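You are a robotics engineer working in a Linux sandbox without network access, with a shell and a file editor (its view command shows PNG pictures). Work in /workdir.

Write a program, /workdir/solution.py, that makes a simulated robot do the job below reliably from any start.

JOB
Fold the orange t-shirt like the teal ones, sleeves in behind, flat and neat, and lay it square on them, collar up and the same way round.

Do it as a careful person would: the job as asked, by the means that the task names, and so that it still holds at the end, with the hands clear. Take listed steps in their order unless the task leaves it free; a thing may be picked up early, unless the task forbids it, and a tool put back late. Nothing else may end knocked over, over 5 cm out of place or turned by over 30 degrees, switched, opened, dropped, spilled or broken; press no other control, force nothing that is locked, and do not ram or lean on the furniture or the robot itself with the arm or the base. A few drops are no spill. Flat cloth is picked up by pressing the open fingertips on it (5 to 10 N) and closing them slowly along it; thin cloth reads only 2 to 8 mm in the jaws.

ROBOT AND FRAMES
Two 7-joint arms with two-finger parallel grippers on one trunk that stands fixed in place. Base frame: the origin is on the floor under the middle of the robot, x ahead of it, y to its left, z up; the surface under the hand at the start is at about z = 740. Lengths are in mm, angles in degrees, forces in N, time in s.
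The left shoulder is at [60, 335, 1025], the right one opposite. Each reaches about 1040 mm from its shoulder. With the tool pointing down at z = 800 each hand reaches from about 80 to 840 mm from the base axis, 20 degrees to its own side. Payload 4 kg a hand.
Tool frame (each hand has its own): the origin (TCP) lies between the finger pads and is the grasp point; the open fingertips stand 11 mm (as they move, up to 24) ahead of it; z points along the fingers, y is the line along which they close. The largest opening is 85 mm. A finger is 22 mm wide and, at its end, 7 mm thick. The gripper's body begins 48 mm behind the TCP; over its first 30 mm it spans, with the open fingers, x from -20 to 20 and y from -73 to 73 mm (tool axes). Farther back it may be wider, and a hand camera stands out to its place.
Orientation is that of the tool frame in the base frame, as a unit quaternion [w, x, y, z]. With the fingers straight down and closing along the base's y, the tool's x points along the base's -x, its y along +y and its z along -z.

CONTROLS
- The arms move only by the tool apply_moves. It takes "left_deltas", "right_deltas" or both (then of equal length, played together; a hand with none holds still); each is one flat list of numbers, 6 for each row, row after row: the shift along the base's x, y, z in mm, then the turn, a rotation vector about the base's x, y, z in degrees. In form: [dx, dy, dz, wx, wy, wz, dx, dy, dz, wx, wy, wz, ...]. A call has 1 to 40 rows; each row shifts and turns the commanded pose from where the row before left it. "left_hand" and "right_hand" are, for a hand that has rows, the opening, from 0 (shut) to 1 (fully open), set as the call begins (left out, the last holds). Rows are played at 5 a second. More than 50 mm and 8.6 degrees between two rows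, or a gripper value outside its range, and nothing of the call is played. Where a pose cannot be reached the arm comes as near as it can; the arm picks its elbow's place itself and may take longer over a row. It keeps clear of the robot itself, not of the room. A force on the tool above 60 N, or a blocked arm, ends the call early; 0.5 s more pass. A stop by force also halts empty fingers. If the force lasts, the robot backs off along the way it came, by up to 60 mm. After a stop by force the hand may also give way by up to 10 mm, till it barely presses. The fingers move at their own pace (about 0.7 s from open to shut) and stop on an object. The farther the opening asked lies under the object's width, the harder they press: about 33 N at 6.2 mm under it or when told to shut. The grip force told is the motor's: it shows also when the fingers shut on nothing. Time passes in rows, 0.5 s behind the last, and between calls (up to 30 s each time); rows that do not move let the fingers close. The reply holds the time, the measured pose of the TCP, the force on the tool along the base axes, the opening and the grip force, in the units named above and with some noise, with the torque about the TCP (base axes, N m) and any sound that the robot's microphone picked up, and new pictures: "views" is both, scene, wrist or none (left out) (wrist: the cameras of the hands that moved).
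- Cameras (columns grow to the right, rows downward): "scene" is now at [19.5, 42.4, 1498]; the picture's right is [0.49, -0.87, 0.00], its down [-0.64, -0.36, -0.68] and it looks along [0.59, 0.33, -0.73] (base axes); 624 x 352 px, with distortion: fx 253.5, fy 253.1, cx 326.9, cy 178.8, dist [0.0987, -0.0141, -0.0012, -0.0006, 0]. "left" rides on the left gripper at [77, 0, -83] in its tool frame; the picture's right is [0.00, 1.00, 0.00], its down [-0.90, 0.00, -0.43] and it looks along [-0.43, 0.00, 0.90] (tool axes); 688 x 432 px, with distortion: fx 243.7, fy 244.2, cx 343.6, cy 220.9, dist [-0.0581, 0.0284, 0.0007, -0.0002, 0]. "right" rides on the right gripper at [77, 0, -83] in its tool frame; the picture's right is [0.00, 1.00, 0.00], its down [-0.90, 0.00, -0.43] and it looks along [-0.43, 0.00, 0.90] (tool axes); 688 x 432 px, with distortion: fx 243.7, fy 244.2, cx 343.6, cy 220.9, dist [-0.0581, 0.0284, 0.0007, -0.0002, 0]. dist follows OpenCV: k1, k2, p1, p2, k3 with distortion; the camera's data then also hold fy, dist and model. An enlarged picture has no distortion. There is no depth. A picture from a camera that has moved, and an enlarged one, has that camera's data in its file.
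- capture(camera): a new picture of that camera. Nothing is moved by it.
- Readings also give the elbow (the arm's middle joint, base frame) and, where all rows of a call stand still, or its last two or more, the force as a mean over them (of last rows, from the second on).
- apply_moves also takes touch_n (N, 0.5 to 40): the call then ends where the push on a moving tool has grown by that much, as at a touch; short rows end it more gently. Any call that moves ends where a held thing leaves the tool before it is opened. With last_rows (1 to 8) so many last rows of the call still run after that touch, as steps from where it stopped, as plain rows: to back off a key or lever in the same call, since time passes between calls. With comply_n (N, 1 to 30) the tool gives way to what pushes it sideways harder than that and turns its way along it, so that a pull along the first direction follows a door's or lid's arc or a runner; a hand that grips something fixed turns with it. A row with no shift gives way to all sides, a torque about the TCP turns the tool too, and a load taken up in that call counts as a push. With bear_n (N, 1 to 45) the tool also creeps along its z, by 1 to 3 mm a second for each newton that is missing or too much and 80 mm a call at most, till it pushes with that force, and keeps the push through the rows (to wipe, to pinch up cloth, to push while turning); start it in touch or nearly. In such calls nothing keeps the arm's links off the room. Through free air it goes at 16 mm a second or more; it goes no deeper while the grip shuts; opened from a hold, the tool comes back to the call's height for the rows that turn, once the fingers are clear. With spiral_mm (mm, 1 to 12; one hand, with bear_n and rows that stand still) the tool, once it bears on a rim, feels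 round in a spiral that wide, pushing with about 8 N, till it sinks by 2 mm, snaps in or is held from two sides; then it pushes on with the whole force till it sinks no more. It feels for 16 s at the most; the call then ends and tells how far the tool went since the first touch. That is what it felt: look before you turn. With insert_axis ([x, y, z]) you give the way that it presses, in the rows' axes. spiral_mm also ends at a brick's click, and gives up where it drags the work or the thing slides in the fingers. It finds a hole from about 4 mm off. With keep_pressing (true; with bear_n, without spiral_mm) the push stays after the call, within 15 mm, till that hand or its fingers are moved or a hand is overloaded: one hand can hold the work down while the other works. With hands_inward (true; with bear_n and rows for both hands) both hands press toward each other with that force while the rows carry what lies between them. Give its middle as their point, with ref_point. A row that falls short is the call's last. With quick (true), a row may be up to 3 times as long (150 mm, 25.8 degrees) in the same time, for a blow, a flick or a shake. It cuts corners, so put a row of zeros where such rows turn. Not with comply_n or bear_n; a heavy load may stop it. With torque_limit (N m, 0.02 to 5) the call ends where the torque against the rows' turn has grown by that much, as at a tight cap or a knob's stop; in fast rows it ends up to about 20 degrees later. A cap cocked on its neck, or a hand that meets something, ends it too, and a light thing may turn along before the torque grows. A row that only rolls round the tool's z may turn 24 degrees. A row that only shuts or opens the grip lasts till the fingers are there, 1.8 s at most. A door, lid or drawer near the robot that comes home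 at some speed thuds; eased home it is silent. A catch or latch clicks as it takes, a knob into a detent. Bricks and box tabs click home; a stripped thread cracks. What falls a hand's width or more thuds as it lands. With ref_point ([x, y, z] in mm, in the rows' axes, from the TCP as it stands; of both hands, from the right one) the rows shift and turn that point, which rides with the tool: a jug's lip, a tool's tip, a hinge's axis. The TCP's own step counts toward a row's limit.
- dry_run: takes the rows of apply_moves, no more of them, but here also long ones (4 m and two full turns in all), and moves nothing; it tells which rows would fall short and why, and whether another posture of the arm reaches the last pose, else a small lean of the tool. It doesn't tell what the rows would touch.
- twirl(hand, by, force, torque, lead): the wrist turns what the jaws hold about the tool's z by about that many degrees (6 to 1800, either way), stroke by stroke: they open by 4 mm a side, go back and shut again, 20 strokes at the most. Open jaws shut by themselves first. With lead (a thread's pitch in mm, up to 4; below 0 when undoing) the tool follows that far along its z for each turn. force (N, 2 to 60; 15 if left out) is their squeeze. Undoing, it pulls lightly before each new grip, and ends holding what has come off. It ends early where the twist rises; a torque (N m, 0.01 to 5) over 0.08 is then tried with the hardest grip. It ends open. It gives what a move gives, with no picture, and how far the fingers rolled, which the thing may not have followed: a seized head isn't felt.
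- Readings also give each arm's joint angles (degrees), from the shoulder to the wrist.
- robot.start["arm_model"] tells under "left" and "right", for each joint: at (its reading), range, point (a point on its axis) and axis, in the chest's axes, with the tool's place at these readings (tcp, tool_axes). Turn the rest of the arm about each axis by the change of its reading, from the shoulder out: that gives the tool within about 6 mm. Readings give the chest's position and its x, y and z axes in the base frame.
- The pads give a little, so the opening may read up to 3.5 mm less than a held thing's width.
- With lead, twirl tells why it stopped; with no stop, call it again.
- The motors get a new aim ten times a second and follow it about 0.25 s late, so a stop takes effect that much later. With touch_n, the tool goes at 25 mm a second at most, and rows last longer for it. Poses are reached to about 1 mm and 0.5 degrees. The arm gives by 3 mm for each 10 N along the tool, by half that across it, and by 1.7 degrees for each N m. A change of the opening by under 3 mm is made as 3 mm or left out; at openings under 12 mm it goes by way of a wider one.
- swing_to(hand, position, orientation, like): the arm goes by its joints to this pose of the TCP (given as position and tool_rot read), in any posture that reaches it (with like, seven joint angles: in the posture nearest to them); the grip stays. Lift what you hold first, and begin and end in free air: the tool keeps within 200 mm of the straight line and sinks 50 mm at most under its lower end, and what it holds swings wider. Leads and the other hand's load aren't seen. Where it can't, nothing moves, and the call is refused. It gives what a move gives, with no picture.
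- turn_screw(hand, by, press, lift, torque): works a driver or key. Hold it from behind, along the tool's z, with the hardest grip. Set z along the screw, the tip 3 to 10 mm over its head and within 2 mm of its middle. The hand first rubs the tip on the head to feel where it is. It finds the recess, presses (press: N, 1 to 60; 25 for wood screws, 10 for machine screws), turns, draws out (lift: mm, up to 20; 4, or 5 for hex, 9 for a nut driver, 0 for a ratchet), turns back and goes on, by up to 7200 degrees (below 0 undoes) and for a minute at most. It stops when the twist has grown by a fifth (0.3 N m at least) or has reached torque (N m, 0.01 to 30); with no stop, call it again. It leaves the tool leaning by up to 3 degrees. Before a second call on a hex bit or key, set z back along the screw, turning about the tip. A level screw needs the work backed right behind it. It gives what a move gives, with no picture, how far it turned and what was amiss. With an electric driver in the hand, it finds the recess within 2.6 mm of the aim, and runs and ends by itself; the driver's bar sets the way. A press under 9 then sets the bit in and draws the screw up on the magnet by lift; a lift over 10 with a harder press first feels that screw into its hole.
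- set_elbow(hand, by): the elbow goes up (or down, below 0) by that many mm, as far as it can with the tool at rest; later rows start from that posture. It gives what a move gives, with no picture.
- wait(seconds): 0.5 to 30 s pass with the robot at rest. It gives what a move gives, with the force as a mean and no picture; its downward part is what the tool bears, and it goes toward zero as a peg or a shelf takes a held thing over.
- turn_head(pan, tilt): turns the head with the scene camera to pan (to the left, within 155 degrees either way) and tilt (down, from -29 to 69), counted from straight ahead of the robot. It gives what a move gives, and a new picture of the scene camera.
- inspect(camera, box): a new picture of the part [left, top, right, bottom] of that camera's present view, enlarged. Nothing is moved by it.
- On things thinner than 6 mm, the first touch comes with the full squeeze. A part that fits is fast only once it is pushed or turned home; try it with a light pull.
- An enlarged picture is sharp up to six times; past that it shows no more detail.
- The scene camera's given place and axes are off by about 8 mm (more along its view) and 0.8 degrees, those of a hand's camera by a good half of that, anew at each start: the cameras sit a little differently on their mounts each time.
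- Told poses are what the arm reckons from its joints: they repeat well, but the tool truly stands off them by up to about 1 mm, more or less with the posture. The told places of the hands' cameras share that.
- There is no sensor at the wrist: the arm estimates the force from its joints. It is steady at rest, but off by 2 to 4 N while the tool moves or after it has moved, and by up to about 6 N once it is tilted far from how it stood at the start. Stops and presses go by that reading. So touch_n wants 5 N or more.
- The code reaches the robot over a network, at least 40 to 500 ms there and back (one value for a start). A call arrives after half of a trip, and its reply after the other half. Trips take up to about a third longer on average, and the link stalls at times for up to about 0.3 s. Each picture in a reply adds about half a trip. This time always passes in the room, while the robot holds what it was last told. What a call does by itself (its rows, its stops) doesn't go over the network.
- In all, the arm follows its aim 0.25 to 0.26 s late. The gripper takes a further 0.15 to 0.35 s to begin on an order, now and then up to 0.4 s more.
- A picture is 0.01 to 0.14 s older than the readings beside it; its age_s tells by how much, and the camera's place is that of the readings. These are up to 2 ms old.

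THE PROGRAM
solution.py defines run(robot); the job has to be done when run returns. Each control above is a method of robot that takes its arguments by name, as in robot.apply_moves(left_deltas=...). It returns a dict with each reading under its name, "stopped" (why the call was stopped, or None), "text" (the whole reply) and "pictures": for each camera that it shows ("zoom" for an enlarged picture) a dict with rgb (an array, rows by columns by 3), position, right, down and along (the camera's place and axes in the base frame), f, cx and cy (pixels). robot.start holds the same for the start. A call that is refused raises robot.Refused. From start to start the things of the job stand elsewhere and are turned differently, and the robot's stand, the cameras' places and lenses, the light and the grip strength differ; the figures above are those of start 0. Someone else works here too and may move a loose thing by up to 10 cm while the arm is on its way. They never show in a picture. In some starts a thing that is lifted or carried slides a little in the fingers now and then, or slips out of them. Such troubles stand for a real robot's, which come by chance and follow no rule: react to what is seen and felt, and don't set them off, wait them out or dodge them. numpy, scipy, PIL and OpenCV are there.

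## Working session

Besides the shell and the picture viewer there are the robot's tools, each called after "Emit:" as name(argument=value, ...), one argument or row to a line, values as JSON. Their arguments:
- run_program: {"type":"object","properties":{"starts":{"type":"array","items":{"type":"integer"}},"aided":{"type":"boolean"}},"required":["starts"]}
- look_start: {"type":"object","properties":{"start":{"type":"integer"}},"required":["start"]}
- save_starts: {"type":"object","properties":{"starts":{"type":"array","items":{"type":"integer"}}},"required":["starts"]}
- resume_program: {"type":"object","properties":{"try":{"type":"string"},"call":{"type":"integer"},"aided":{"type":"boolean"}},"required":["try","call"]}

Start 0 reads:
t: 0.0
left_position: [405.0, 526.9, 1106.6]
left_tool_rot: [0.001, -0.001, 1.0, -0.002]
left_contact_force: [0.0, 0.0, 0.0]
left_torque: [0.0, 0.0, 0.0]
left_gripper_width: 85.1
left_grasp_force: 0.0
left_joint angles: [4.4, 13.3, 45.0, 83.5, -9.5, 87.1, -139.7]
left_elbow: [160.9, 329.1, 1432.9]
right_position: [451.0, 85.5, 1068.4]
right_tool_rot: [-0.001, 0.0, 1.0, 0.0]
right_contact_force: [0.0, 0.0, 0.0]
right_torque: [0.0, 0.0, 0.0]
right_gripper_width: 85.1
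right_grasp_force: 0.1
right_joint angles: [47.4, 37.6, 1.9, 48.7, -1.2, 93.7, 134.1]
right_elbow: [238.3, -144.0, 1358.2]
chest position: [-0.0, -0.1, 1024.9]
chest axes: [[1.0, 0.0, 0.0], [0.0, 1.0, 0.0], [0.0, 0.0, 1.0]]
head pan, tilt: [29.3, 47.2]
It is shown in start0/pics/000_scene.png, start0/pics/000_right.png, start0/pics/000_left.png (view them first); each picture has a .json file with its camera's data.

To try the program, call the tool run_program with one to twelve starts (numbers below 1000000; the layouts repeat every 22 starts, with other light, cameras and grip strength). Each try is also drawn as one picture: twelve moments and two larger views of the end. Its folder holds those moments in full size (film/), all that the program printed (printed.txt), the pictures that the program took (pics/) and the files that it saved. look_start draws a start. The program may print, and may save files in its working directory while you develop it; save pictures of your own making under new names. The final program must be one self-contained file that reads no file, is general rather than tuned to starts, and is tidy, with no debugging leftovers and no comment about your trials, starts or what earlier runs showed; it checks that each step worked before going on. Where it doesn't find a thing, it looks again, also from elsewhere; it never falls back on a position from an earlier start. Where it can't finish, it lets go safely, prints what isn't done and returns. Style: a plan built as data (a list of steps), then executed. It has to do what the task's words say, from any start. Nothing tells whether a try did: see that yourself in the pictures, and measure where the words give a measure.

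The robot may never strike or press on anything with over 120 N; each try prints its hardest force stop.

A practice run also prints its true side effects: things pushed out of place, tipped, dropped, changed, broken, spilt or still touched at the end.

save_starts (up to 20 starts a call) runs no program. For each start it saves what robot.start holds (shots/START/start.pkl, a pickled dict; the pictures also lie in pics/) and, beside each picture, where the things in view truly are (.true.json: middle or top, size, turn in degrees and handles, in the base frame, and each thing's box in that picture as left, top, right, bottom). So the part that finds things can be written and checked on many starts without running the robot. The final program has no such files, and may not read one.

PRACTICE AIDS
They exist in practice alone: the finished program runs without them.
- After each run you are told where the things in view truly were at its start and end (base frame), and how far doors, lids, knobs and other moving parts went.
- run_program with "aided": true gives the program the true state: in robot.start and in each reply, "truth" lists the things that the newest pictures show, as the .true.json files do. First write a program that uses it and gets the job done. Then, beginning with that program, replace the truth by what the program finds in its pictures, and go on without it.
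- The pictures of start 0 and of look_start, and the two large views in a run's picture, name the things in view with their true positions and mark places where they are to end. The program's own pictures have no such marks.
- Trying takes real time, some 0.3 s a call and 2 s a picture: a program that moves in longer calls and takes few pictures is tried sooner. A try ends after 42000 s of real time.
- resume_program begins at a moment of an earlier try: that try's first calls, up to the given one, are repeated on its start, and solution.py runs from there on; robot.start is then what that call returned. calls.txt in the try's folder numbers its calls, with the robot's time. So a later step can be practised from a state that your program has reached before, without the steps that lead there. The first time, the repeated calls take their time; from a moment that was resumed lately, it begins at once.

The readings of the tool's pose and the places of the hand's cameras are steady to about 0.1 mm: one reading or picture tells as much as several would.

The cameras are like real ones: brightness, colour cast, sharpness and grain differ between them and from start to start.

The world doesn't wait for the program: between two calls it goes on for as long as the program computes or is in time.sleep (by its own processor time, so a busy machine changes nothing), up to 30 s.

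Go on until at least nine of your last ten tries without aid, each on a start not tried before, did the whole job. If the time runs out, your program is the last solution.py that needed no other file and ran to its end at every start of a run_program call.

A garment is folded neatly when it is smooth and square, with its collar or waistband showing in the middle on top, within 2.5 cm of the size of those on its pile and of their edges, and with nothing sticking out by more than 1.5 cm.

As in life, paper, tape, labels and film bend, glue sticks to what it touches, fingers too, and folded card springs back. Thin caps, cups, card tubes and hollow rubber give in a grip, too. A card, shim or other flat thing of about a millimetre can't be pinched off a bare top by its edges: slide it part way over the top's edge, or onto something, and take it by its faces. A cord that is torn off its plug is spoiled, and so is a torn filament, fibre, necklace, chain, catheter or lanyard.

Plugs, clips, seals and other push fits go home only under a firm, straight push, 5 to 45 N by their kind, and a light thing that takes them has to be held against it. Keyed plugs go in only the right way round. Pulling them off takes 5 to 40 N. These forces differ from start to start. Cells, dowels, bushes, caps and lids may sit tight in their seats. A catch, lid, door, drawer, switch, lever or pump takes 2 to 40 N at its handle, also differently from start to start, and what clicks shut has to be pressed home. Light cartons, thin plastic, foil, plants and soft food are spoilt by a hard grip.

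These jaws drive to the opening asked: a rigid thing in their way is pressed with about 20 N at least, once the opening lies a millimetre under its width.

```bash
cd /workdir && ls -laR . | head -50 && cat start0/pics/*.json; nproc; python3 -V
```

```text
.:
total 16
drwxr-xr-x  4 agent agent 4096 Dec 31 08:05 .
drwxr-xr-x 22 root  root  4096 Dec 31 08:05 ..
drwxr-xr-x  2 agent agent 4096 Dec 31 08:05 pics
drwxr-xr-x  3 agent agent 4096 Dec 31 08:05 start0

./pics:
total 8
drwxr-xr-x 2 agent agent 4096 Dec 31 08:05 .
drwxr-xr-x 4 agent agent 4096 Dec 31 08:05 ..

./start0:
total 12
drwxr-xr-x 3 agent agent 4096 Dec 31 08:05 .
drwxr-xr-x 4 agent agent 4096 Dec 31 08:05 ..
drwxr-xr-x 2 agent agent 4096 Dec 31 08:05 pics

./start0/pics:
total 1024
drwxr-xr-x 2 agent agent   4096 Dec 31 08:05 .
drwxr-xr-x 3 agent agent   4096 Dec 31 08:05 ..
-rw-r--r-- 1 agent agent    272 Jan  1  1970 000_left.json
-rw-r--r-- 1 agent agent 328925 Jan  1  1970 000_left.png
-rw-r--r-- 1 agent agent    269 Jan  1  1970 000_right.json
-rw-r--r-- 1 agent agent 391745 Jan  1  1970 000_right.png
-rw-r--r-- 1 agent agent    271 Jan  1  1970 000_scene.json
-rw-r--r-- 1 agent agent 300649 Jan  1  1970 000_scene.png
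{"position": [327.5, 526.6, 1190.5], "right": [-0.0018, 1.0, -0.0021], "down": [0.902, 0.0026, 0.4317], "along": [0.4317, -0.0011, -0.902], "f": 243.7, "cx": 343.6, "cy": 220.9, "fy": 244.2, "dist": [-0.0581, 0.0284, 0.0007, -0.0002, 0], "model": "radial", "age_s": 0.047}{"position": [372.8, 85.3, 1150.8], "right": [-0.0016, 1.0, 0.0001], "down": [0.903, 0.0014, 0.4297], "along": [0.4297, 0.0007, -0.903], "f": 243.7, "cx": 343.6, "cy": 220.9, "fy": 244.2, "dist": [-0.0581, 0.0284, 0.0007, -0.0002, 0], "model": "radial", "age_s": 0.041}{"position": [19.5, 42.4, 1498.0], "right": [0.4901, -0.8717, 0.0], "down": [-0.6398, -0.3597, -0.6791], "along": [0.592, 0.3328, -0.734], "f": 253.5, "cx": 326.9, "cy": 178.8, "fy": 253.1, "dist": [0.0987, -0.0141, -0.0012, -0.0006, 0], "model": "radial", "age_s": 0.04}2
Python 3.13.15
```

View /workdir/start0/pics/000_scene.png

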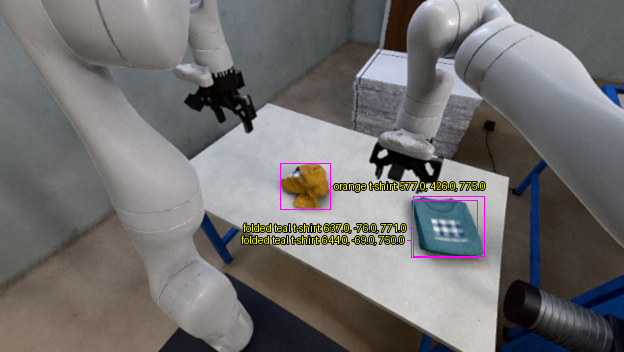

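View /workdir/start0/pics/000_right.png

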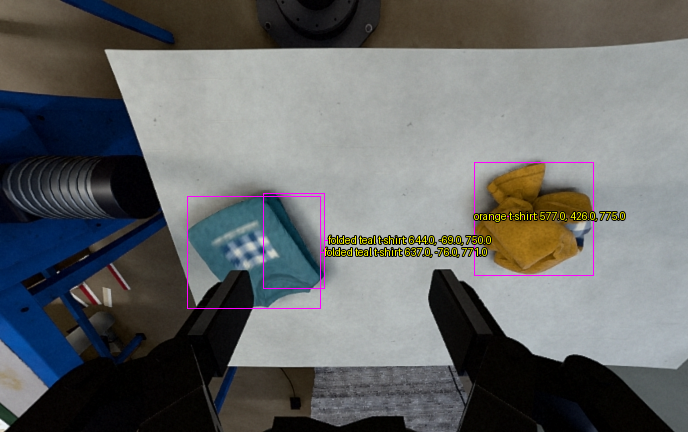

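View /workdir/start0/pics/000_left.png

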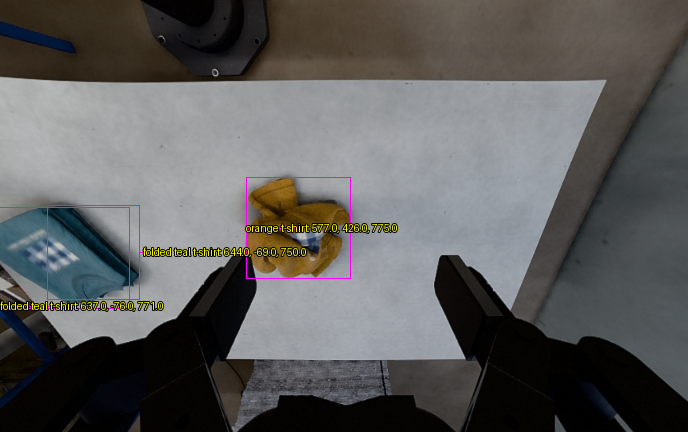

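Emit:
save_starts(
  starts=[0,1,2,3,4,5,6,7,8,9,10,11,12,13,14,15,16,17,18,19],
)

```text
shots/0: start.pkl, pics/000_scene.true.json, pics/000_right.true.json, pics/000_left.true.json
shots/1: start.pkl, pics/000_scene.true.json, pics/000_right.true.json, pics/000_left.true.json
shots/2: start.pkl, pics/000_scene.true.json, pics/000_right.true.json, pics/000_left.true.json
shots/3: start.pkl, pics/000_scene.true.json, pics/000_right.true.json, pics/000_left.true.json
shots/4: start.pkl, pics/000_scene.true.json, pics/000_right.true.json, pics/000_left.true.json
shots/5: start.pkl, pics/000_scene.true.json, pics/000_right.true.json, pics/000_left.true.json
shots/6: start.pkl, pics/000_scene.true.json, pics/000_right.true.json, pics/000_left.true.json
shots/7: start.pkl, pics/000_scene.true.json, pics/000_right.true.json, pics/000_left.true.json
shots/8: start.pkl, pics/000_scene.true.json, pics/000_right.true.json, pics/000_left.true.json
shots/9: start.pkl, pics/000_scene.true.json, pics/000_right.true.json, pics/000_left.true.json
shots/10: start.pkl, pics/000_scene.true.json, pics/000_right.true.json, pics/000_left.true.json
shots/11: start.pkl, pics/000_scene.true.json, pics/000_right.true.json, pics/000_left.true.json
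shots/12: start.pkl, pics/000_scene.true.json, pics/000_right.true.json, pics/000_left.true.json
shots/13: start.pkl, pics/000_scene.true.json, pics/000_right.true.json, pics/000_left.true.json
shots/14: start.pkl, pics/000_scene.true.json, pics/000_right.true.json, pics/000_left.true.json
shots/15: start.pkl, pics/000_scene.true.json, pics/000_right.true.json, pics/000_left.true.json
shots/16: start.pkl, pics/000_scene.true.json, pics/000_right.true.json, pics/000_left.true.json
shots/17: start.pkl, pics/000_scene.true.json, pics/000_right.true.json, pics/000_left.true.json
shots/18: start.pkl, pics/000_scene.true.json, pics/000_right.true.json, pics/000_left.true.json
shots/19: start.pkl, pics/000_scene.true.json, pics/000_right.true.json, pics/000_left.true.json
```

Emit:
look_start(
  start=1,
)

```text
t: 0.0
left_position: [537.1, -82.9, 1011.4]
left_tool_rot: [0.0, 0.0, 1.0, 0.0]
left_contact_force: [0.0, 0.0, 0.0]
left_torque: [0.0, 0.0, 0.0]
left_gripper_width: 85.1
left_grasp_force: 0.1
left_joint angles: [42.0, 48.8, 4.1, 37.6, -3.1, 93.6, 140.5]
left_elbow: [299.1, 121.9, 1300.9]
right_position: [364.5, -469.0, 1073.3]
right_tool_rot: [0.0, 0.001, 1.0, 0.001]
right_contact_force: [0.0, 0.0, 0.0]
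right_torque: [0.0, 0.0, 0.0]
right_gripper_width: 85.1
right_grasp_force: 0.1
right_joint angles: [0.5, 3.2, 27.2, 98.5, -1.6, 78.6, -153.3]
right_elbow: [86.0, -336.1, 1444.8]
chest position: [-0.1, -0.0, 1024.8]
chest axes: [[1.0, 0.0, 0.0], [0.0, 1.0, 0.0], [0.0, 0.0, 1.0]]
head pan, tilt: [-27.5, 53.6]
pictures: runs/002_start1/pics/000_scene.png, runs/002_start1/pics/000_right.png, runs/002_start1/pics/000_left.png
```

Emit:
save_starts(
  starts=[20,21,22,23,24,25,26,27,28,29,30,31,32,33,34,35,36,37,38,39],
)

```text
shots/20: start.pkl, pics/000_scene.true.json, pics/000_right.true.json, pics/000_left.true.json
shots/21: start.pkl, pics/000_scene.true.json, pics/000_right.true.json, pics/000_left.true.json
shots/22: start.pkl, pics/000_scene.true.json, pics/000_right.true.json, pics/000_left.true.json
shots/23: start.pkl, pics/000_scene.true.json, pics/000_right.true.json, pics/000_left.true.json
shots/24: start.pkl, pics/000_scene.true.json, pics/000_right.true.json, pics/000_left.true.json
shots/25: start.pkl, pics/000_scene.true.json, pics/000_right.true.json, pics/000_left.true.json
shots/26: start.pkl, pics/000_scene.true.json, pics/000_right.true.json, pics/000_left.true.json
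shots/27: start.pkl, pics/000_scene.true.json, pics/000_right.true.json, pics/000_left.true.json
shots/28: start.pkl, pics/000_scene.true.json, pics/000_right.true.json, pics/000_left.true.json
shots/29: start.pkl, pics/000_scene.true.json, pics/000_right.true.json, pics/000_left.true.json
shots/30: start.pkl, pics/000_scene.true.json, pics/000_right.true.json, pics/000_left.true.json
shots/31: start.pkl, pics/000_scene.true.json, pics/000_right.true.json, pics/000_left.true.json
shots/32: start.pkl, pics/000_scene.true.json, pics/000_right.true.json, pics/000_left.true.json
shots/33: start.pkl, pics/000_scene.true.json, pics/000_right.true.json, pics/000_left.true.json
shots/34: start.pkl, pics/000_scene.true.json, pics/000_right.true.json, pics/000_left.true.json
shots/35: start.pkl, pics/000_scene.true.json, pics/000_right.true.json, pics/000_left.true.json
shots/36: start.pkl, pics/000_scene.true.json, pics/000_right.true.json, pics/000_left.true.json
shots/37: start.pkl, pics/000_scene.true.json, pics/000_right.true.json, pics/000_left.true.json
shots/38: start.pkl, pics/000_scene.true.json, pics/000_right.true.json, pics/000_left.true.json
shots/39: start.pkl, pics/000_scene.true.json, pics/000_right.true.json, pics/000_left.true.json
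```

```bash
cd /workdir && cat shots/0/pics/000_scene.true.json; echo; cat shots/0/pics/000_right.true.json; ls shots/0 shots/0/pics; python3 -c "
import pickle
d=pickle.load(open('shots/0/start.pkl','rb'))
for k,v in d.items():
    if k!='pictures': print(k,repr(v))
for k,v in d['pictures'].items(): print(k,{a:b for a,b in v.items() if a!='rgb'})
"; pip list 2>/dev/null; free -g; which gcc g++ cc clang; lscpu | head -30
```

```text
{"time_s": 0.0, "things": [{"name": "orange t-shirt", "centre": [577.0, 426.0, 775.0], "corners": [[464.0, 405.0, 742.0], [587.0, 337.0, 742.0], [687.0, 464.0, 751.0], [545.0, 536.0, 741.0]], "top_z": 858.0, "own_corners": [[574.0, 380.0, 743.0], [588.0, 419.0, 741.0], [656.0, 458.0, 741.0], [472.0, 425.0, 741.0]], "lies_open": 0.21, "neck": [572.0, 481.0, 746.0], "box": [280, 163, 330, 209]}, {"name": "folded teal t-shirt", "centre": [637.0, -76.0, 771.0], "size": [189.0, 229.0, 21.0], "yaw": -66.0, "tilt": 0, "foot_top_z": [761.0, 782.0], "box": [413, 196, 484, 256]}, {"name": "folded teal t-shirt", "centre": [644.0, -69.0, 750.0], "size": [189.0, 229.0, 21.0], "yaw": -68.0, "tilt": 0, "foot_top_z": [738.0, 762.0], "box": [411, 200, 477, 257]}]}
{"time_s": 0.0, "things": [{"name": "orange t-shirt", "centre": [577.0, 426.0, 775.0], "corners": [[464.0, 405.0, 742.0], [587.0, 337.0, 742.0], [687.0, 464.0, 751.0], [545.0, 536.0, 741.0]], "top_z": 858.0, "own_corners": [[574.0, 380.0, 743.0], [588.0, 419.0, 741.0], [656.0, 458.0, 741.0], [472.0, 425.0, 741.0]], "lies_open": 0.21, "neck": [572.0, 481.0, 746.0], "box": [474, 162, 593, 275]}, {"name": "folded teal t-shirt", "centre": [637.0, -76.0, 771.0], "size": [189.0, 229.0, 21.0], "yaw": -66.0, "tilt": 0, "foot_top_z": [761.0, 782.0], "box": [187, 196, 320, 308]}, {"name": "folded teal t-shirt",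 "centre": [644.0, -69.0, 750.0], "size": [189.0, 229.0, 21.0], "yaw": -68.0, "tilt": 0, "foot_top_z": [738.0, 762.0], "box": [263, 193, 324, 288]}]}shots/0:
pics
start.pkl

shots/0/pics:
000_left.json
000_left.png
000_left.true.json
000_right.json
000_right.png
000_right.true.json
000_scene.json
000_scene.png
000_scene.true.json
stopped None
text 't: 0.0\nleft_position: [405.0, 526.9, 1106.6]\nleft_tool_rot: [0.001, -0.001, 1.0, -0.002]\nleft_contact_force: [0.0, 0.0, 0.0]\nleft_torque: [0.0, 0.0, 0.0]\nleft_gripper_width: 85.1\nleft_grasp_force: 0.0\nleft_joint angles: [4.4, 13.3, 45.0, 83.5, -9.5, 87.1, -139.7]\nleft_elbow: [160.9, 329.1, 1432.9]\nright_position: [451.0, 85.5, 1068.4]\nright_tool_rot: [-0.001, 0.0, 1.0, 0.0]\nright_contact_force: [0.0, 0.0, 0.0]\nright_torque: [0.0, 0.0, 0.0]\nright_gripper_width: 85.1\nright_grasp_force: 0.1\nright_joint angles: [47.4, 37.6, 1.9, 48.7, -1.2, 93.7, 134.1]\nright_elbow: [238.3, -144.0, 1358.2]\nchest position: [-0.0, -0.1, 1024.9]\nchest axes: [[1.0, 0.0, 0.0], [0.0, 1.0, 0.0], [0.0, 0.0, 1.0]]\nhead pan, tilt: [29.3, 47.2]'
t 0.0
left_position [405.0, 526.9, 1106.6]
left_tool_rot [0.001, -0.001, 1.0, -0.002]
left_contact_force [0.0, 0.0, 0.0]
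left_torque [0.0, 0.0, 0.0]
left_gripper_width 85.1
left_grasp_force 0.0
left_joint angles [4.4, 13.3, 45.0, 83.5, -9.5, 87.1, -139.7]
left_elbow [160.9, 329.1, 1432.9]
right_position [451.0, 85.5, 1068.4]
right_tool_rot [-0.001, 0.0, 1.0, 0.0]
right_contact_force [0.0, 0.0, 0.0]
right_torque [0.0, 0.0, 0.0]
right_gripper_width 85.1
right_grasp_force 0.1
right_joint angles [47.4, 37.6, 1.9, 48.7, -1.2, 93.7, 134.1]
right_elbow [238.3, -144.0, 1358.2]
chest position [-0.0, -0.1, 1024.9]
chest axes [[1.0, 0.0, 0.0], [0.0, 1.0, 0.0], [0.0, 0.0, 1.0]]
head pan, tilt [29.3, 47.2]
arm_model {'left': {'at': [4.39, 13.28, 45.02, 83.51, -9.52, 87.11, -139.7], 'range': [[-175.0, 175.0], [-126.0, 126.0], [-175.0, 175.0], [2.0, 145.0], [-175.0, 175.0], [-117.0, 117.0], [-175.0, 175.0]], 'point': [[60.0, 330.0, -128.4], [60.4, 335.4, 0.0], [109.1, 338.0, 204.8], [161.3, 329.5, 408.5], [324.0, 459.4, 396.7], [404.7, 527.8, 391.3], [405.0, 527.2, 223.8]], 'axis': [[0.0, 0.0, -1.0], [0.0765, 0.9971, 0.0], [0.229, -0.0176, 0.9733], [-0.6323, 0.7575, 0.1625], [0.7612, 0.6465, -0.0514], [-0.6474, 0.7621, -0.0027], [0.0011, -0.0026, -1.0]], 'slides': [False, False, False, False, False, False, False], 'tcp': [405.2, 526.8, 81.8], 'tool_axes': [[-1.0, -0.0009, -0.0011], [-0.0009, 1.0, -0.0026], [0.0011, -0.0026, -1.0]]}, 'right': {'at': [47.41, 37.63, 1.95, 48.7, -1.21, 93.73, 134.1], 'range': [[-175.0, 175.0], [-126.0, 126.0], [-175.0, 175.0], [2.0, 145.0], [-175.0, 175.0], [-117.0, 117.0], [-175.0, 175.0]], 'point': [[60.0, -330.0, -128.4], [64.0, -333.6, 0.0], [155.6, -243.4, 166.6], [238.0, -144.4, 333.1], [378.0, 9.6, 346.3], [451.4, 85.6, 353.1], [451.1, 85.7, 185.7]], 'axis': [[0.0, 0.0, 1.0], [-0.7362, 0.6768, 0.0], [-0.4132, -0.4495, -0.7919], [-0.7176, 0.6962, -0.0207], [-0.6939, -0.7172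, -0.0641], [-0.7187, 0.6954, 0.0004], [0.0009, 0.0004, 1.0]], 'slides': [False, False, False, False, False, False, False], 'tcp': [451.0, 85.6, 43.6], 'tool_axes': [[-1.0, -0.0007, 0.0009], [-0.0007, 1.0, -0.0004], [-0.0009, -0.0004, -1.0]]}}
scene {'position': array([  19.5,   42.4, 1498. ]), 'right': array([ 0.4901, -0.8717,  0.    ]), 'down': array([-0.6398, -0.3597, -0.6791]), 'along': array([ 0.592 ,  0.3328, -0.734 ]), 'f': 253.5, 'cx': 326.9, 'cy': 178.8, 'fy': 253.1, 'dist': array([ 0.0987, -0.0141, -0.0012, -0.0006,  0.    ]), 'model': 'radial', 'age_s': 0.04}
right {'position': array([ 372.8,   85.3, 1150.8]), 'right': array([-1.6e-03,  1.0e+00,  1.0e-04]), 'down': array([0.903 , 0.0014, 0.4297]), 'along': array([ 4.297e-01,  7.000e-04, -9.030e-01]), 'f': 243.7, 'cx': 343.6, 'cy': 220.9, 'fy': 244.2, 'dist': array([-0.0581,  0.0284,  0.0007, -0.0002,  0.    ]), 'model': 'radial', 'age_s': 0.041}
left {'position': array([ 327.5,  526.6, 1190.5]), 'right': array([-0.0018,  1.    , -0.0021]), 'down': array([0.902 , 0.0026, 0.4317]), 'along': array([ 0.4317, -0.0011, -0.902 ]), 'f': 243.7, 'cx': 343.6, 'cy': 220.9, 'fy': 244.2, 'dist': array([-0.0581,  0.0284,  0.0007, -0.0002,  0.    ]), 'model': 'radial', 'age_s': 0.047}
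               total        used        free      shared  buff/cache   available
Mem:               3           0           3           0           0           3
Swap:              0           0           0which: no gcc in (/usr/local/sbin:/usr/local/bin:/usr/sbin:/usr/bin:/sbin:/bin)
which: no g++ in (/usr/local/sbin:/usr/local/bin:/usr/sbin:/usr/bin:/sbin:/bin)
which: no cc in (/usr/local/sbin:/usr/local/bin:/usr/sbin:/usr/bin:/sbin:/bin)
which: no clang in (/usr/local/sbin:/usr/local/bin:/usr/sbin:/usr/bin:/sbin:/bin)
bash: lscpu: command not found
```

View /workdir/view/a.png

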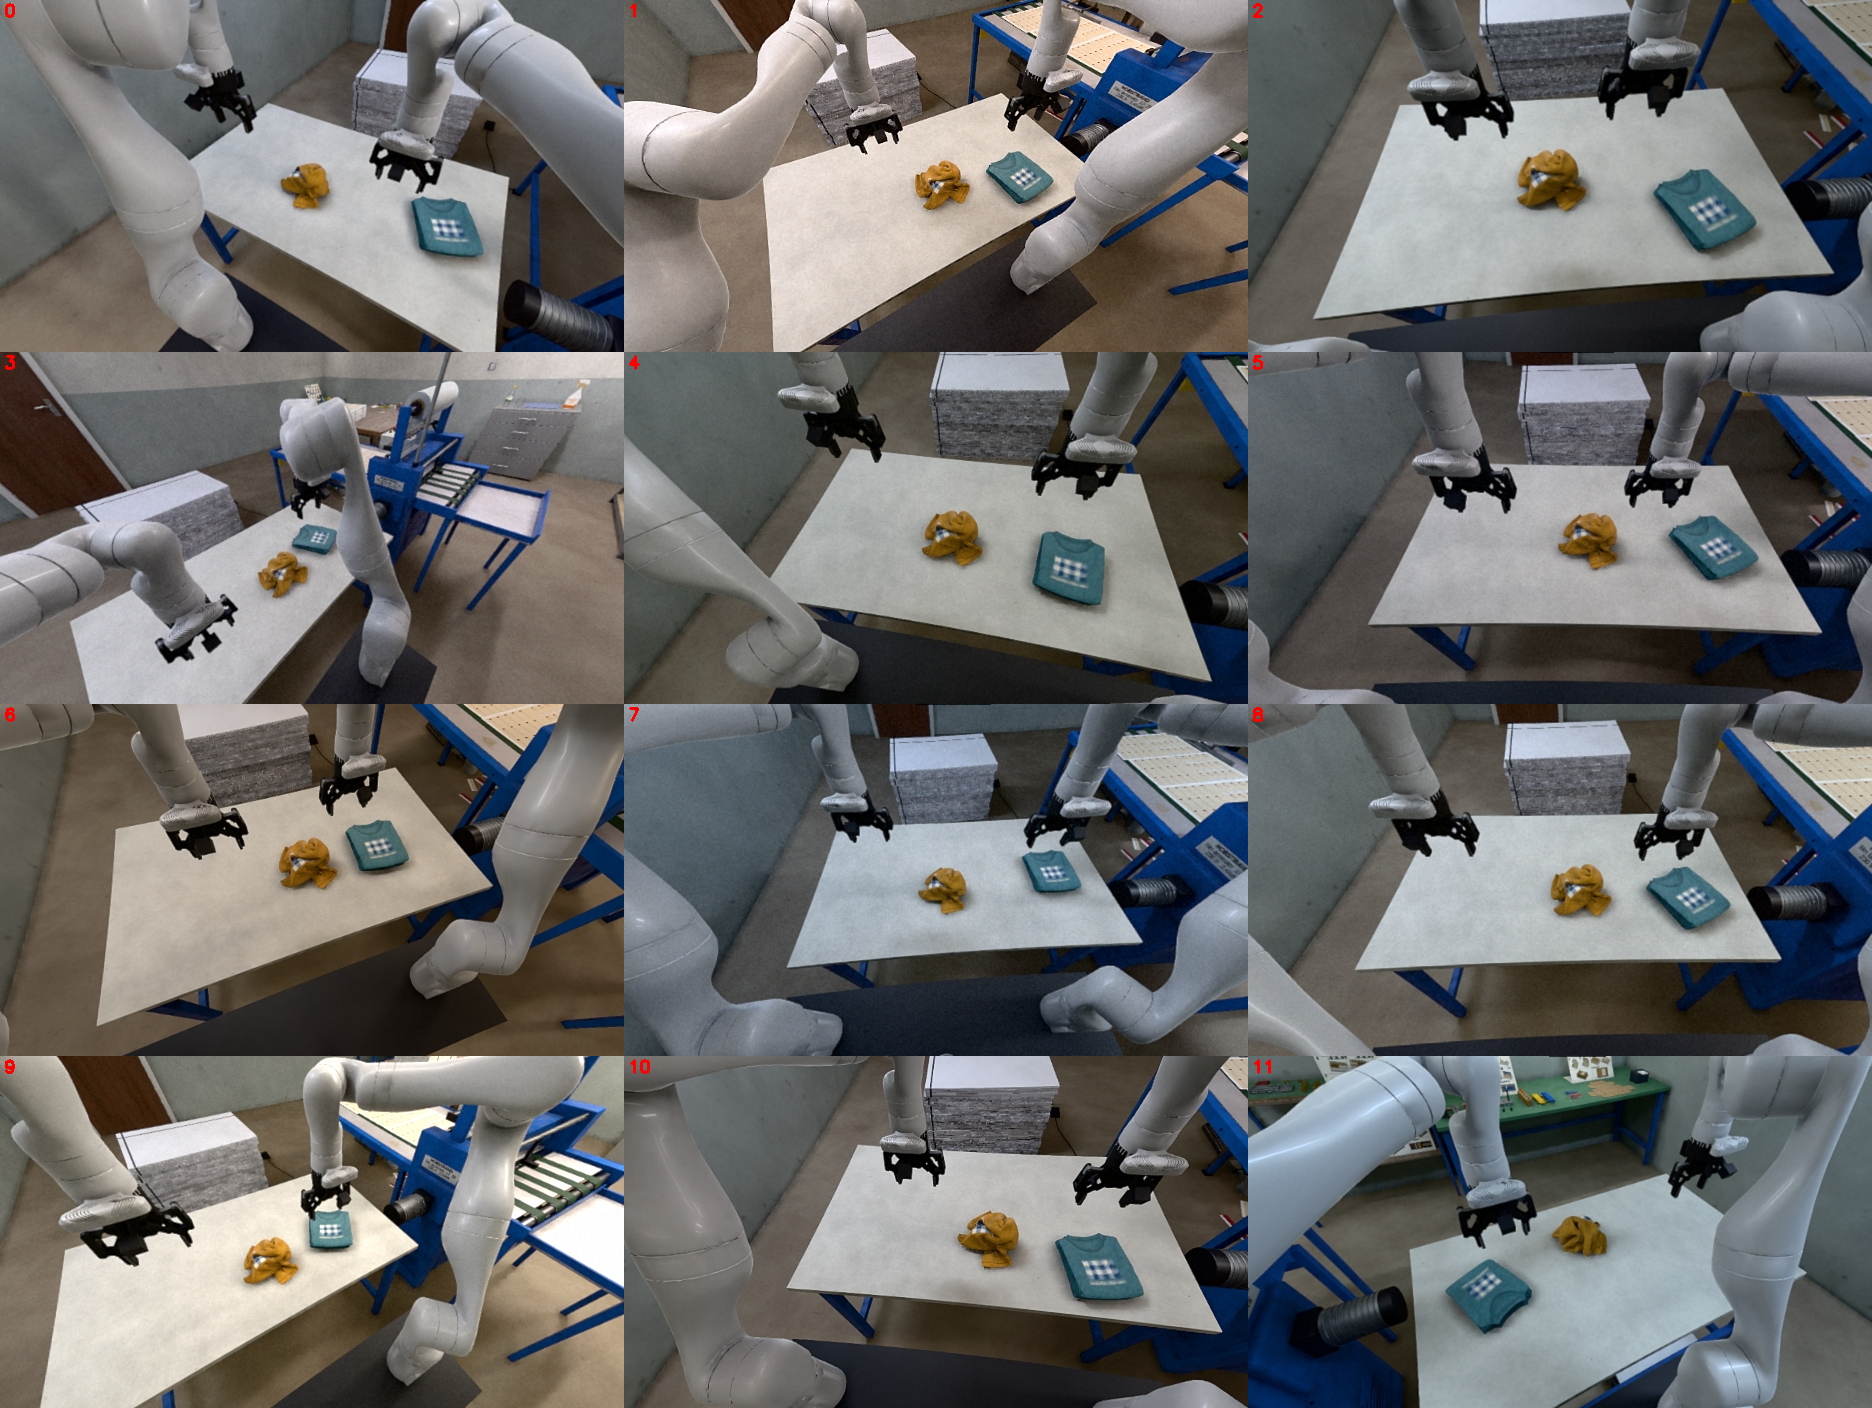

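View /workdir/view/b.png

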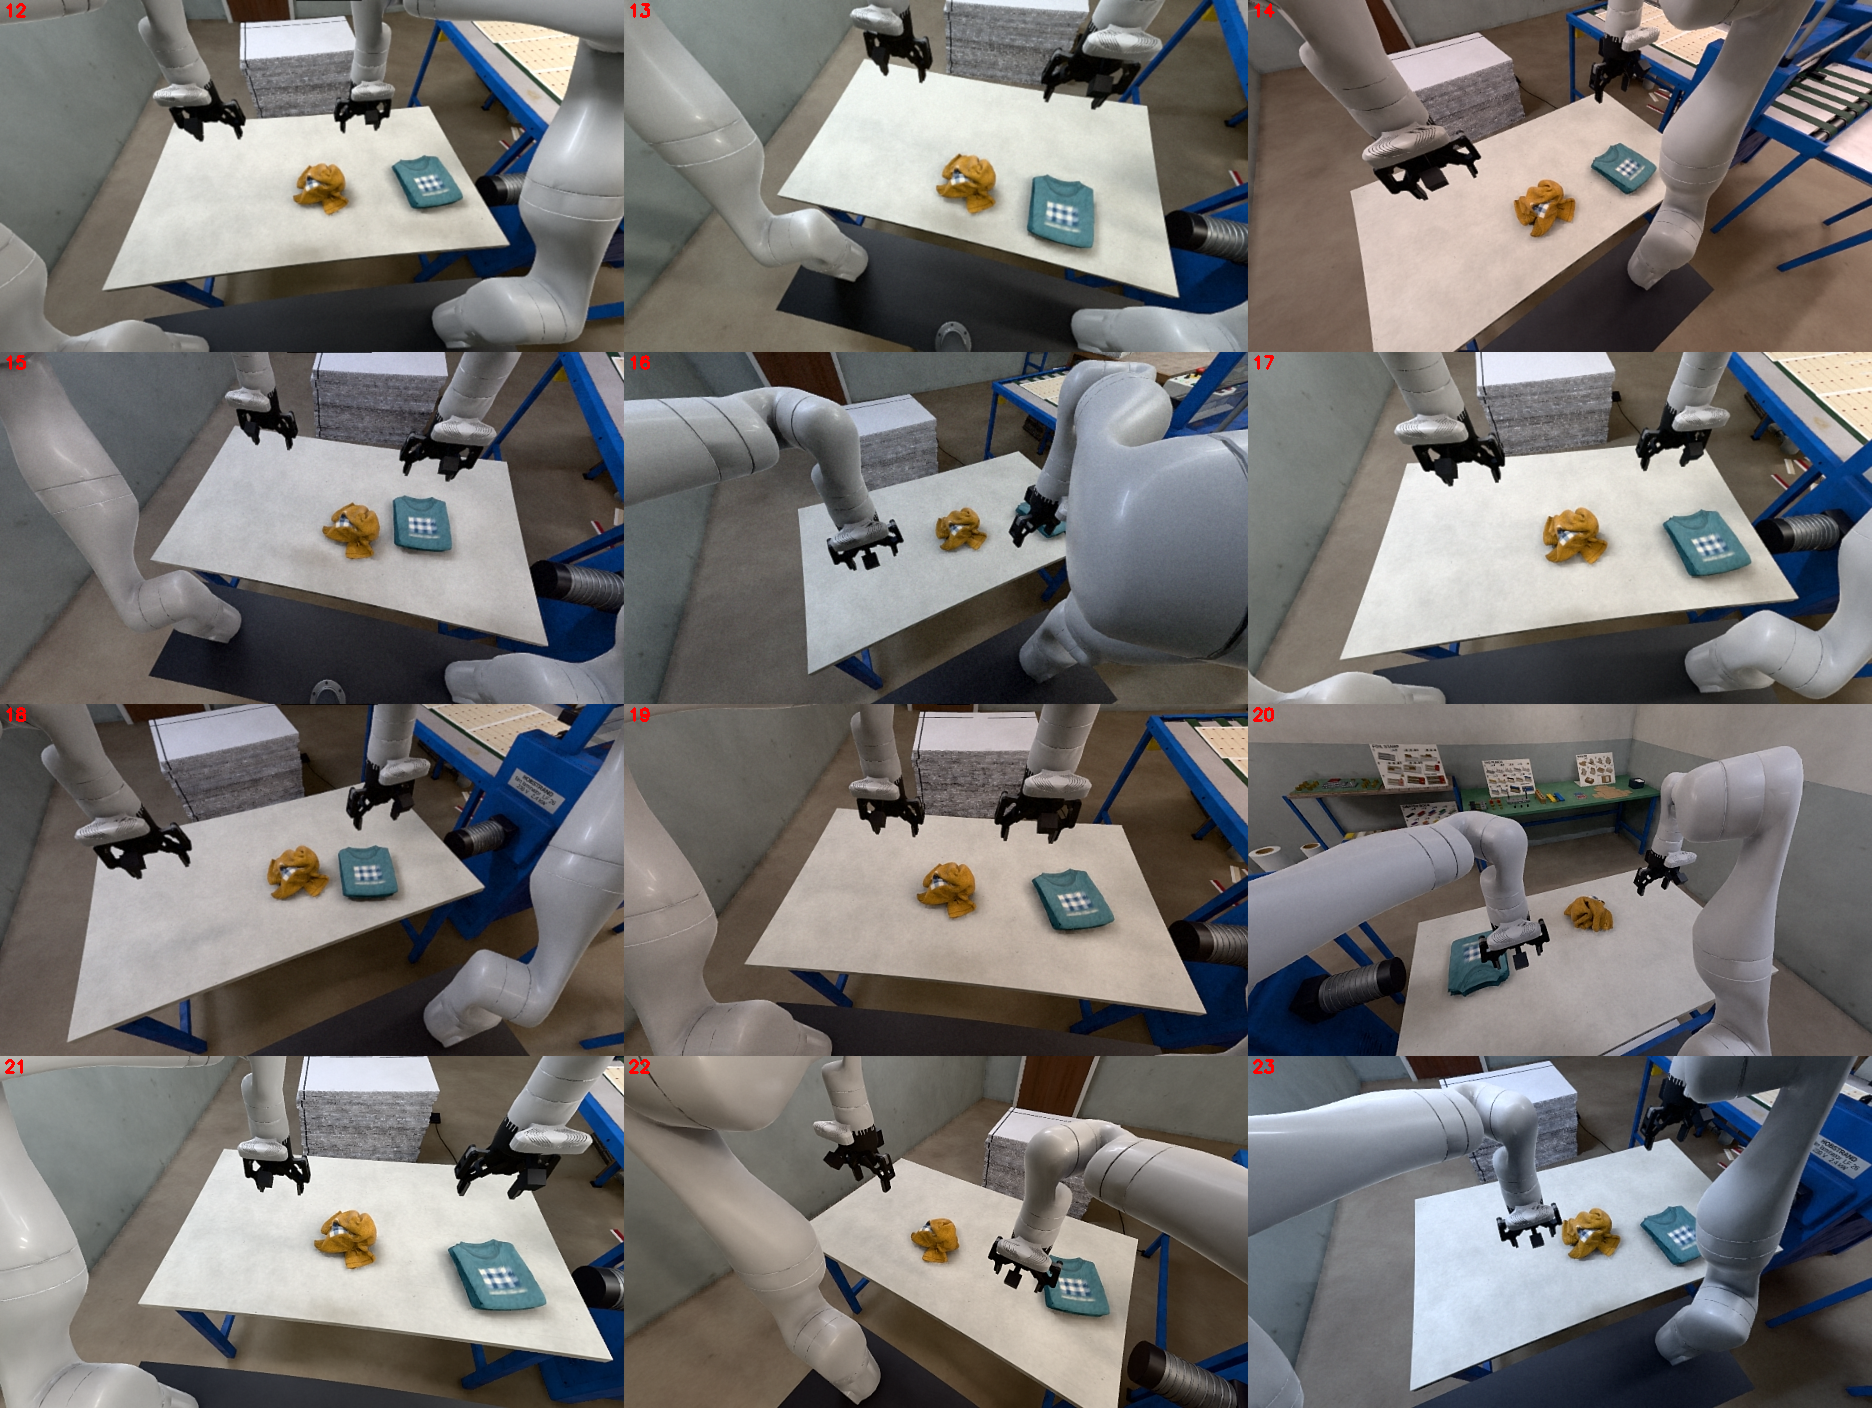

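```bash
cd /workdir && cat > tools/base0.py <<'E'
import numpy as np, time, json
from scipy.spatial.transform import Rotation as Rot
DOWN=Rot.from_quat([0,1,0,0])
def down(yaw=0,tilt=(0,0,0)):
    return Rot.from_rotvec(tilt,degrees=True)*Rot.from_euler('z',yaw,degrees=True)*DOWN
class Bot:
    def __init__(s,robot):
        s.r=robot; s.last=robot.start; s.t0=time.time(); s.sync()
    def sync(s):
        s.cmd={}
        for h in('left','right'):
            q=s.last[h+'_tool_rot']; s.cmd[h]=(np.array(s.last[h+'_position'],float),Rot.from_quat(q[1:]+q[:1]))
    def log(s,tag):
        l=s.last
        print(f"[{time.time()-s.t0:.0f}s t={l.get('t')}] {tag} stop={l.get('stopped')}", *[f"{h[0]}:{l.get(h+'_position')} F{l.get(h+'_contact_force')} w{l.get(h+'_gripper_width')}" for h in('left','right')])
        for t in l.get('truth') or []:
            if 'orange' in t['name']: print('     ',t)
    def move(s,left=None,right=None,step=40,tag='',hold=0,**kw):
        tg={'left':left,'right':right}; n=1; d={}
        for h,t in tg.items():
            if t is None: continue
            p,R=t
            if p is None: p=s.cmd[h][0]
            if R is None: R=s.cmd[h][1]
            dp=np.array(p,float)-s.cmd[h][0]; dr=(R*s.cmd[h][1].inv()).as_rotvec(degrees=True)
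            d[h]=np.r_[dp,dr]; n=max(n,int(np.ceil(np.linalg.norm(dp)/step)),int(np.ceil(np.linalg.norm(dr)/8)))
            s.cmd[h]=(np.array(p,float),R)
        for h in d: kw[h+'_deltas']=np.r_[np.tile(d[h]/n,n),np.zeros(6*hold)].tolist()
        s.last=s.r.apply_moves(**kw)
        if s.last['stopped'] or 'bear_n' in kw or 'touch_n' in kw: s.sync()
        s.log(tag); return s.last
E
cat tools/base0.py - > solution.py <<'E'
def run(robot):
    b=Bot(robot)
    T=robot.start['truth']; print(T)
    o=[t for t in T if 'orange' in t['name']][0]; p=[t for t in T if 'teal' in t['name']][0]
    c=np.array(o['centre']); pc=np.array(p['centre'])
    R=down(0,(0,25.5,0))
    r=b.move((c+[100,0,220],R),(pc+[100,0,220],R),views='both',tag='look')
    print(r['text']); print(r.keys())
    for cam in('left','right'):
        r=robot.inspect(camera=cam,box=[194,70,494,370]); print(r['text'],{k:(v if k!='rgb' else v.shape) for k,v in r['pictures']['zoom'].items()},time.time()-b.t0)
    b.move((c+[0,0,150],down()),([400,-400,1100],down()),tag='above')
    b.move((c+[0,0,30],down()),step=20,tag='down',views='both')
    b.move((None,None),left_hand=0,tag='shut',hold=2)
    b.move((c+[0,0,550],down()),tag='up',views='both')
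    robot.turn_head(pan=0,tilt=40)
    r=robot.inspect(camera='scene',box=[162,26,462,326]); print(r['text'],time.time()-b.t0)
    b.last=robot.wait(seconds=2); b.log('wait')
E
```

```text
(no output)
```

Emit:
run_program(
  starts=[2],
  aided=true,
)

```text
start 2: the program ran to its end; ended at 24 s after 10 calls; force stops 0; side effects: sample tee is still touched; picture: runs/004_start2/film.png
truly, at the start (base frame, mm): orange t-shirt middle [522.0, 23.0, 775.0], its own corners (two of the hem, then the upper outer ends) [[534.0, -21.0, 743.0], [535.0, 20.0, 741.0], [587.0, 78.0, 741.0], [423.0, -10.0, 741.0]], the middle of its top edge [501.0, 74.0, 746.0], 21% lying open; folded teal t-shirt middle [393.0, -397.0, 771.0], turned -68.0 degrees; folded teal t-shirt middle [401.0, -389.0, 750.0], turned -71.0 degrees
truly, at the end (base frame, mm): orange t-shirt middle [489.0, 55.0, 1118.0], its own corners (two of the hem, then the upper outer ends) [[475.0, 13.0, 949.0], [546.0, 67.0, 949.0], [459.0, 110.0, 1046.0], [440.0, 42.0, 1054.0]], the middle of its top edge [451.0, 57.0, 1147.0], 14% lying open; folded teal t-shirt middle [393.0, -397.0, 771.0], turned -68.0 degrees; folded teal t-shirt middle [401.0, -389.0, 750.0], turned -71.0 degrees
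42.6, 'cx': 343.2, 'cy': 218.2, 'age_s': 0.028, 'rgb': (433, 688, 3)} 9.221906423568726
[13s t=6.2] above stop=None l:[471.2, 56.1, 940.1] F[-0.9, -1.2, 0.1] w85.1 r:[391.8, -366.7, 1113.7] F[-1.4, -0.7, -0.3] w85.1
      {'name': 'orange t-shirt', 'centre': [522.0, 23.0, 775.0], 'corners': [[421.0, -32.0, 742.0], [559.0, -59.0, 742.0], [615.0, 93.0, 751.0], [457.0, 117.0, 741.0]], 'top_z': 858.0, 'own_corners': [[534.0, -21.0, 743.0], [535.0, 20.0, 741.0], [587.0, 78.0, 741.0], [423.0, -10.0, 741.0]], 'lies_open': 0.21, 'neck': [501.0, 74.0, 746.0]}
[20s t=8.1] down stop=None l:[471.4, 55.6, 820.7] F[-0.1, -0.4, 0.5] w85.1 r:[391.4, -366.5, 1113.7] F[0.0, 0.6, -0.4] w85.1
      {'name': 'orange t-shirt', 'centre': [522.0, 23.0, 775.0], 'corners': [[421.0, -32.0, 742.0], [559.0, -59.0, 742.0], [615.0, 93.0, 751.0], [457.0, 117.0, 741.0]], 'top_z': 855.0, 'own_corners': [[534.0, -21.0, 743.0], [535.0, 20.0, 741.0], [587.0, 78.0, 741.0], [423.0, -10.0, 741.0]], 'lies_open': 0.21, 'neck': [500.0, 74.0, 746.0]}
[82s t=14.4] shut stop=None l:[471.3, 55.5, 820.3] F[-0.2, -0.8, 0.0] w6.3 r:[391.4, -366.5, 1113.8] F[0.0, 0.6, -0.5] w85.1
      {'name': 'orange t-shirt', 'centre': [520.0, 27.0, 773.0], 'corners': [[421.0, -32.0, 742.0], [557.0, -59.0, 742.0], [615.0, 93.0, 751.0], [458.0, 119.0, 741.0]], 'top_z': 843.0, 'own_corners': [[534.0, -21.0, 743.0], [535.0, 20.0, 741.0], [587.0, 78.0, 741.0], [423.0, -10.0, 741.0]], 'lies_open': 0.21, 'neck': [501.0, 75.0, 744.0]}
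[128s t=19.0] up stop=None l:[471.0, 56.4, 1265.2] F[-0.9, -2.5, 0.0] w6.3 r:[391.4, -366.5, 1113.7] F[0.5, 0.9, 0.3] w85.1
      {'name': 'orange t-shirt', 'centre': [489.0, 55.0, 1118.0], 'corners': [[413.0, 34.0, 1094.0], [521.0, -52.0, 987.0], [575.0, 112.0, 1054.0], [422.0, 118.0, 1175.0]], 'top_z': 1266.0, 'own_corners': [[475.0, 13.0, 949.0], [544.0, 68.0, 948.0], [458.0, 110.0, 1046.0], [440.0, 42.0, 1054.0]], 'lies_open': 0.14, 'neck': [451.0, 57.0, 1147.0]}
1.20 times; it has an f, cx and cy of its own 147.29035711288452
[174s t=23.7] wait stop=None l:[471.0, 56.5, 1265.3] F[-0.9, -2.4, 0.0] w6.3 r:[391.4, -366.5, 1113.8] F[0.5, 1.0, 0.3] w85.1
      {'name': 'orange t-shirt', 'centre': [489.0, 55.0, 1118.0], 'corners': [[414.0, 34.0, 1094.0], [520.0, -52.0, 987.0], [576.0, 112.0, 1054.0], [421.0, 119.0, 1175.0]], 'top_z': 1266.0, 'own_corners': [[475.0, 13.0, 949.0], [546.0, 67.0, 949.0], [459.0, 110.0, 1046.0], [440.0, 42.0, 1054.0]], 'lies_open': 0.14, 'neck': [451.0, 57.0, 1147.0]}
```

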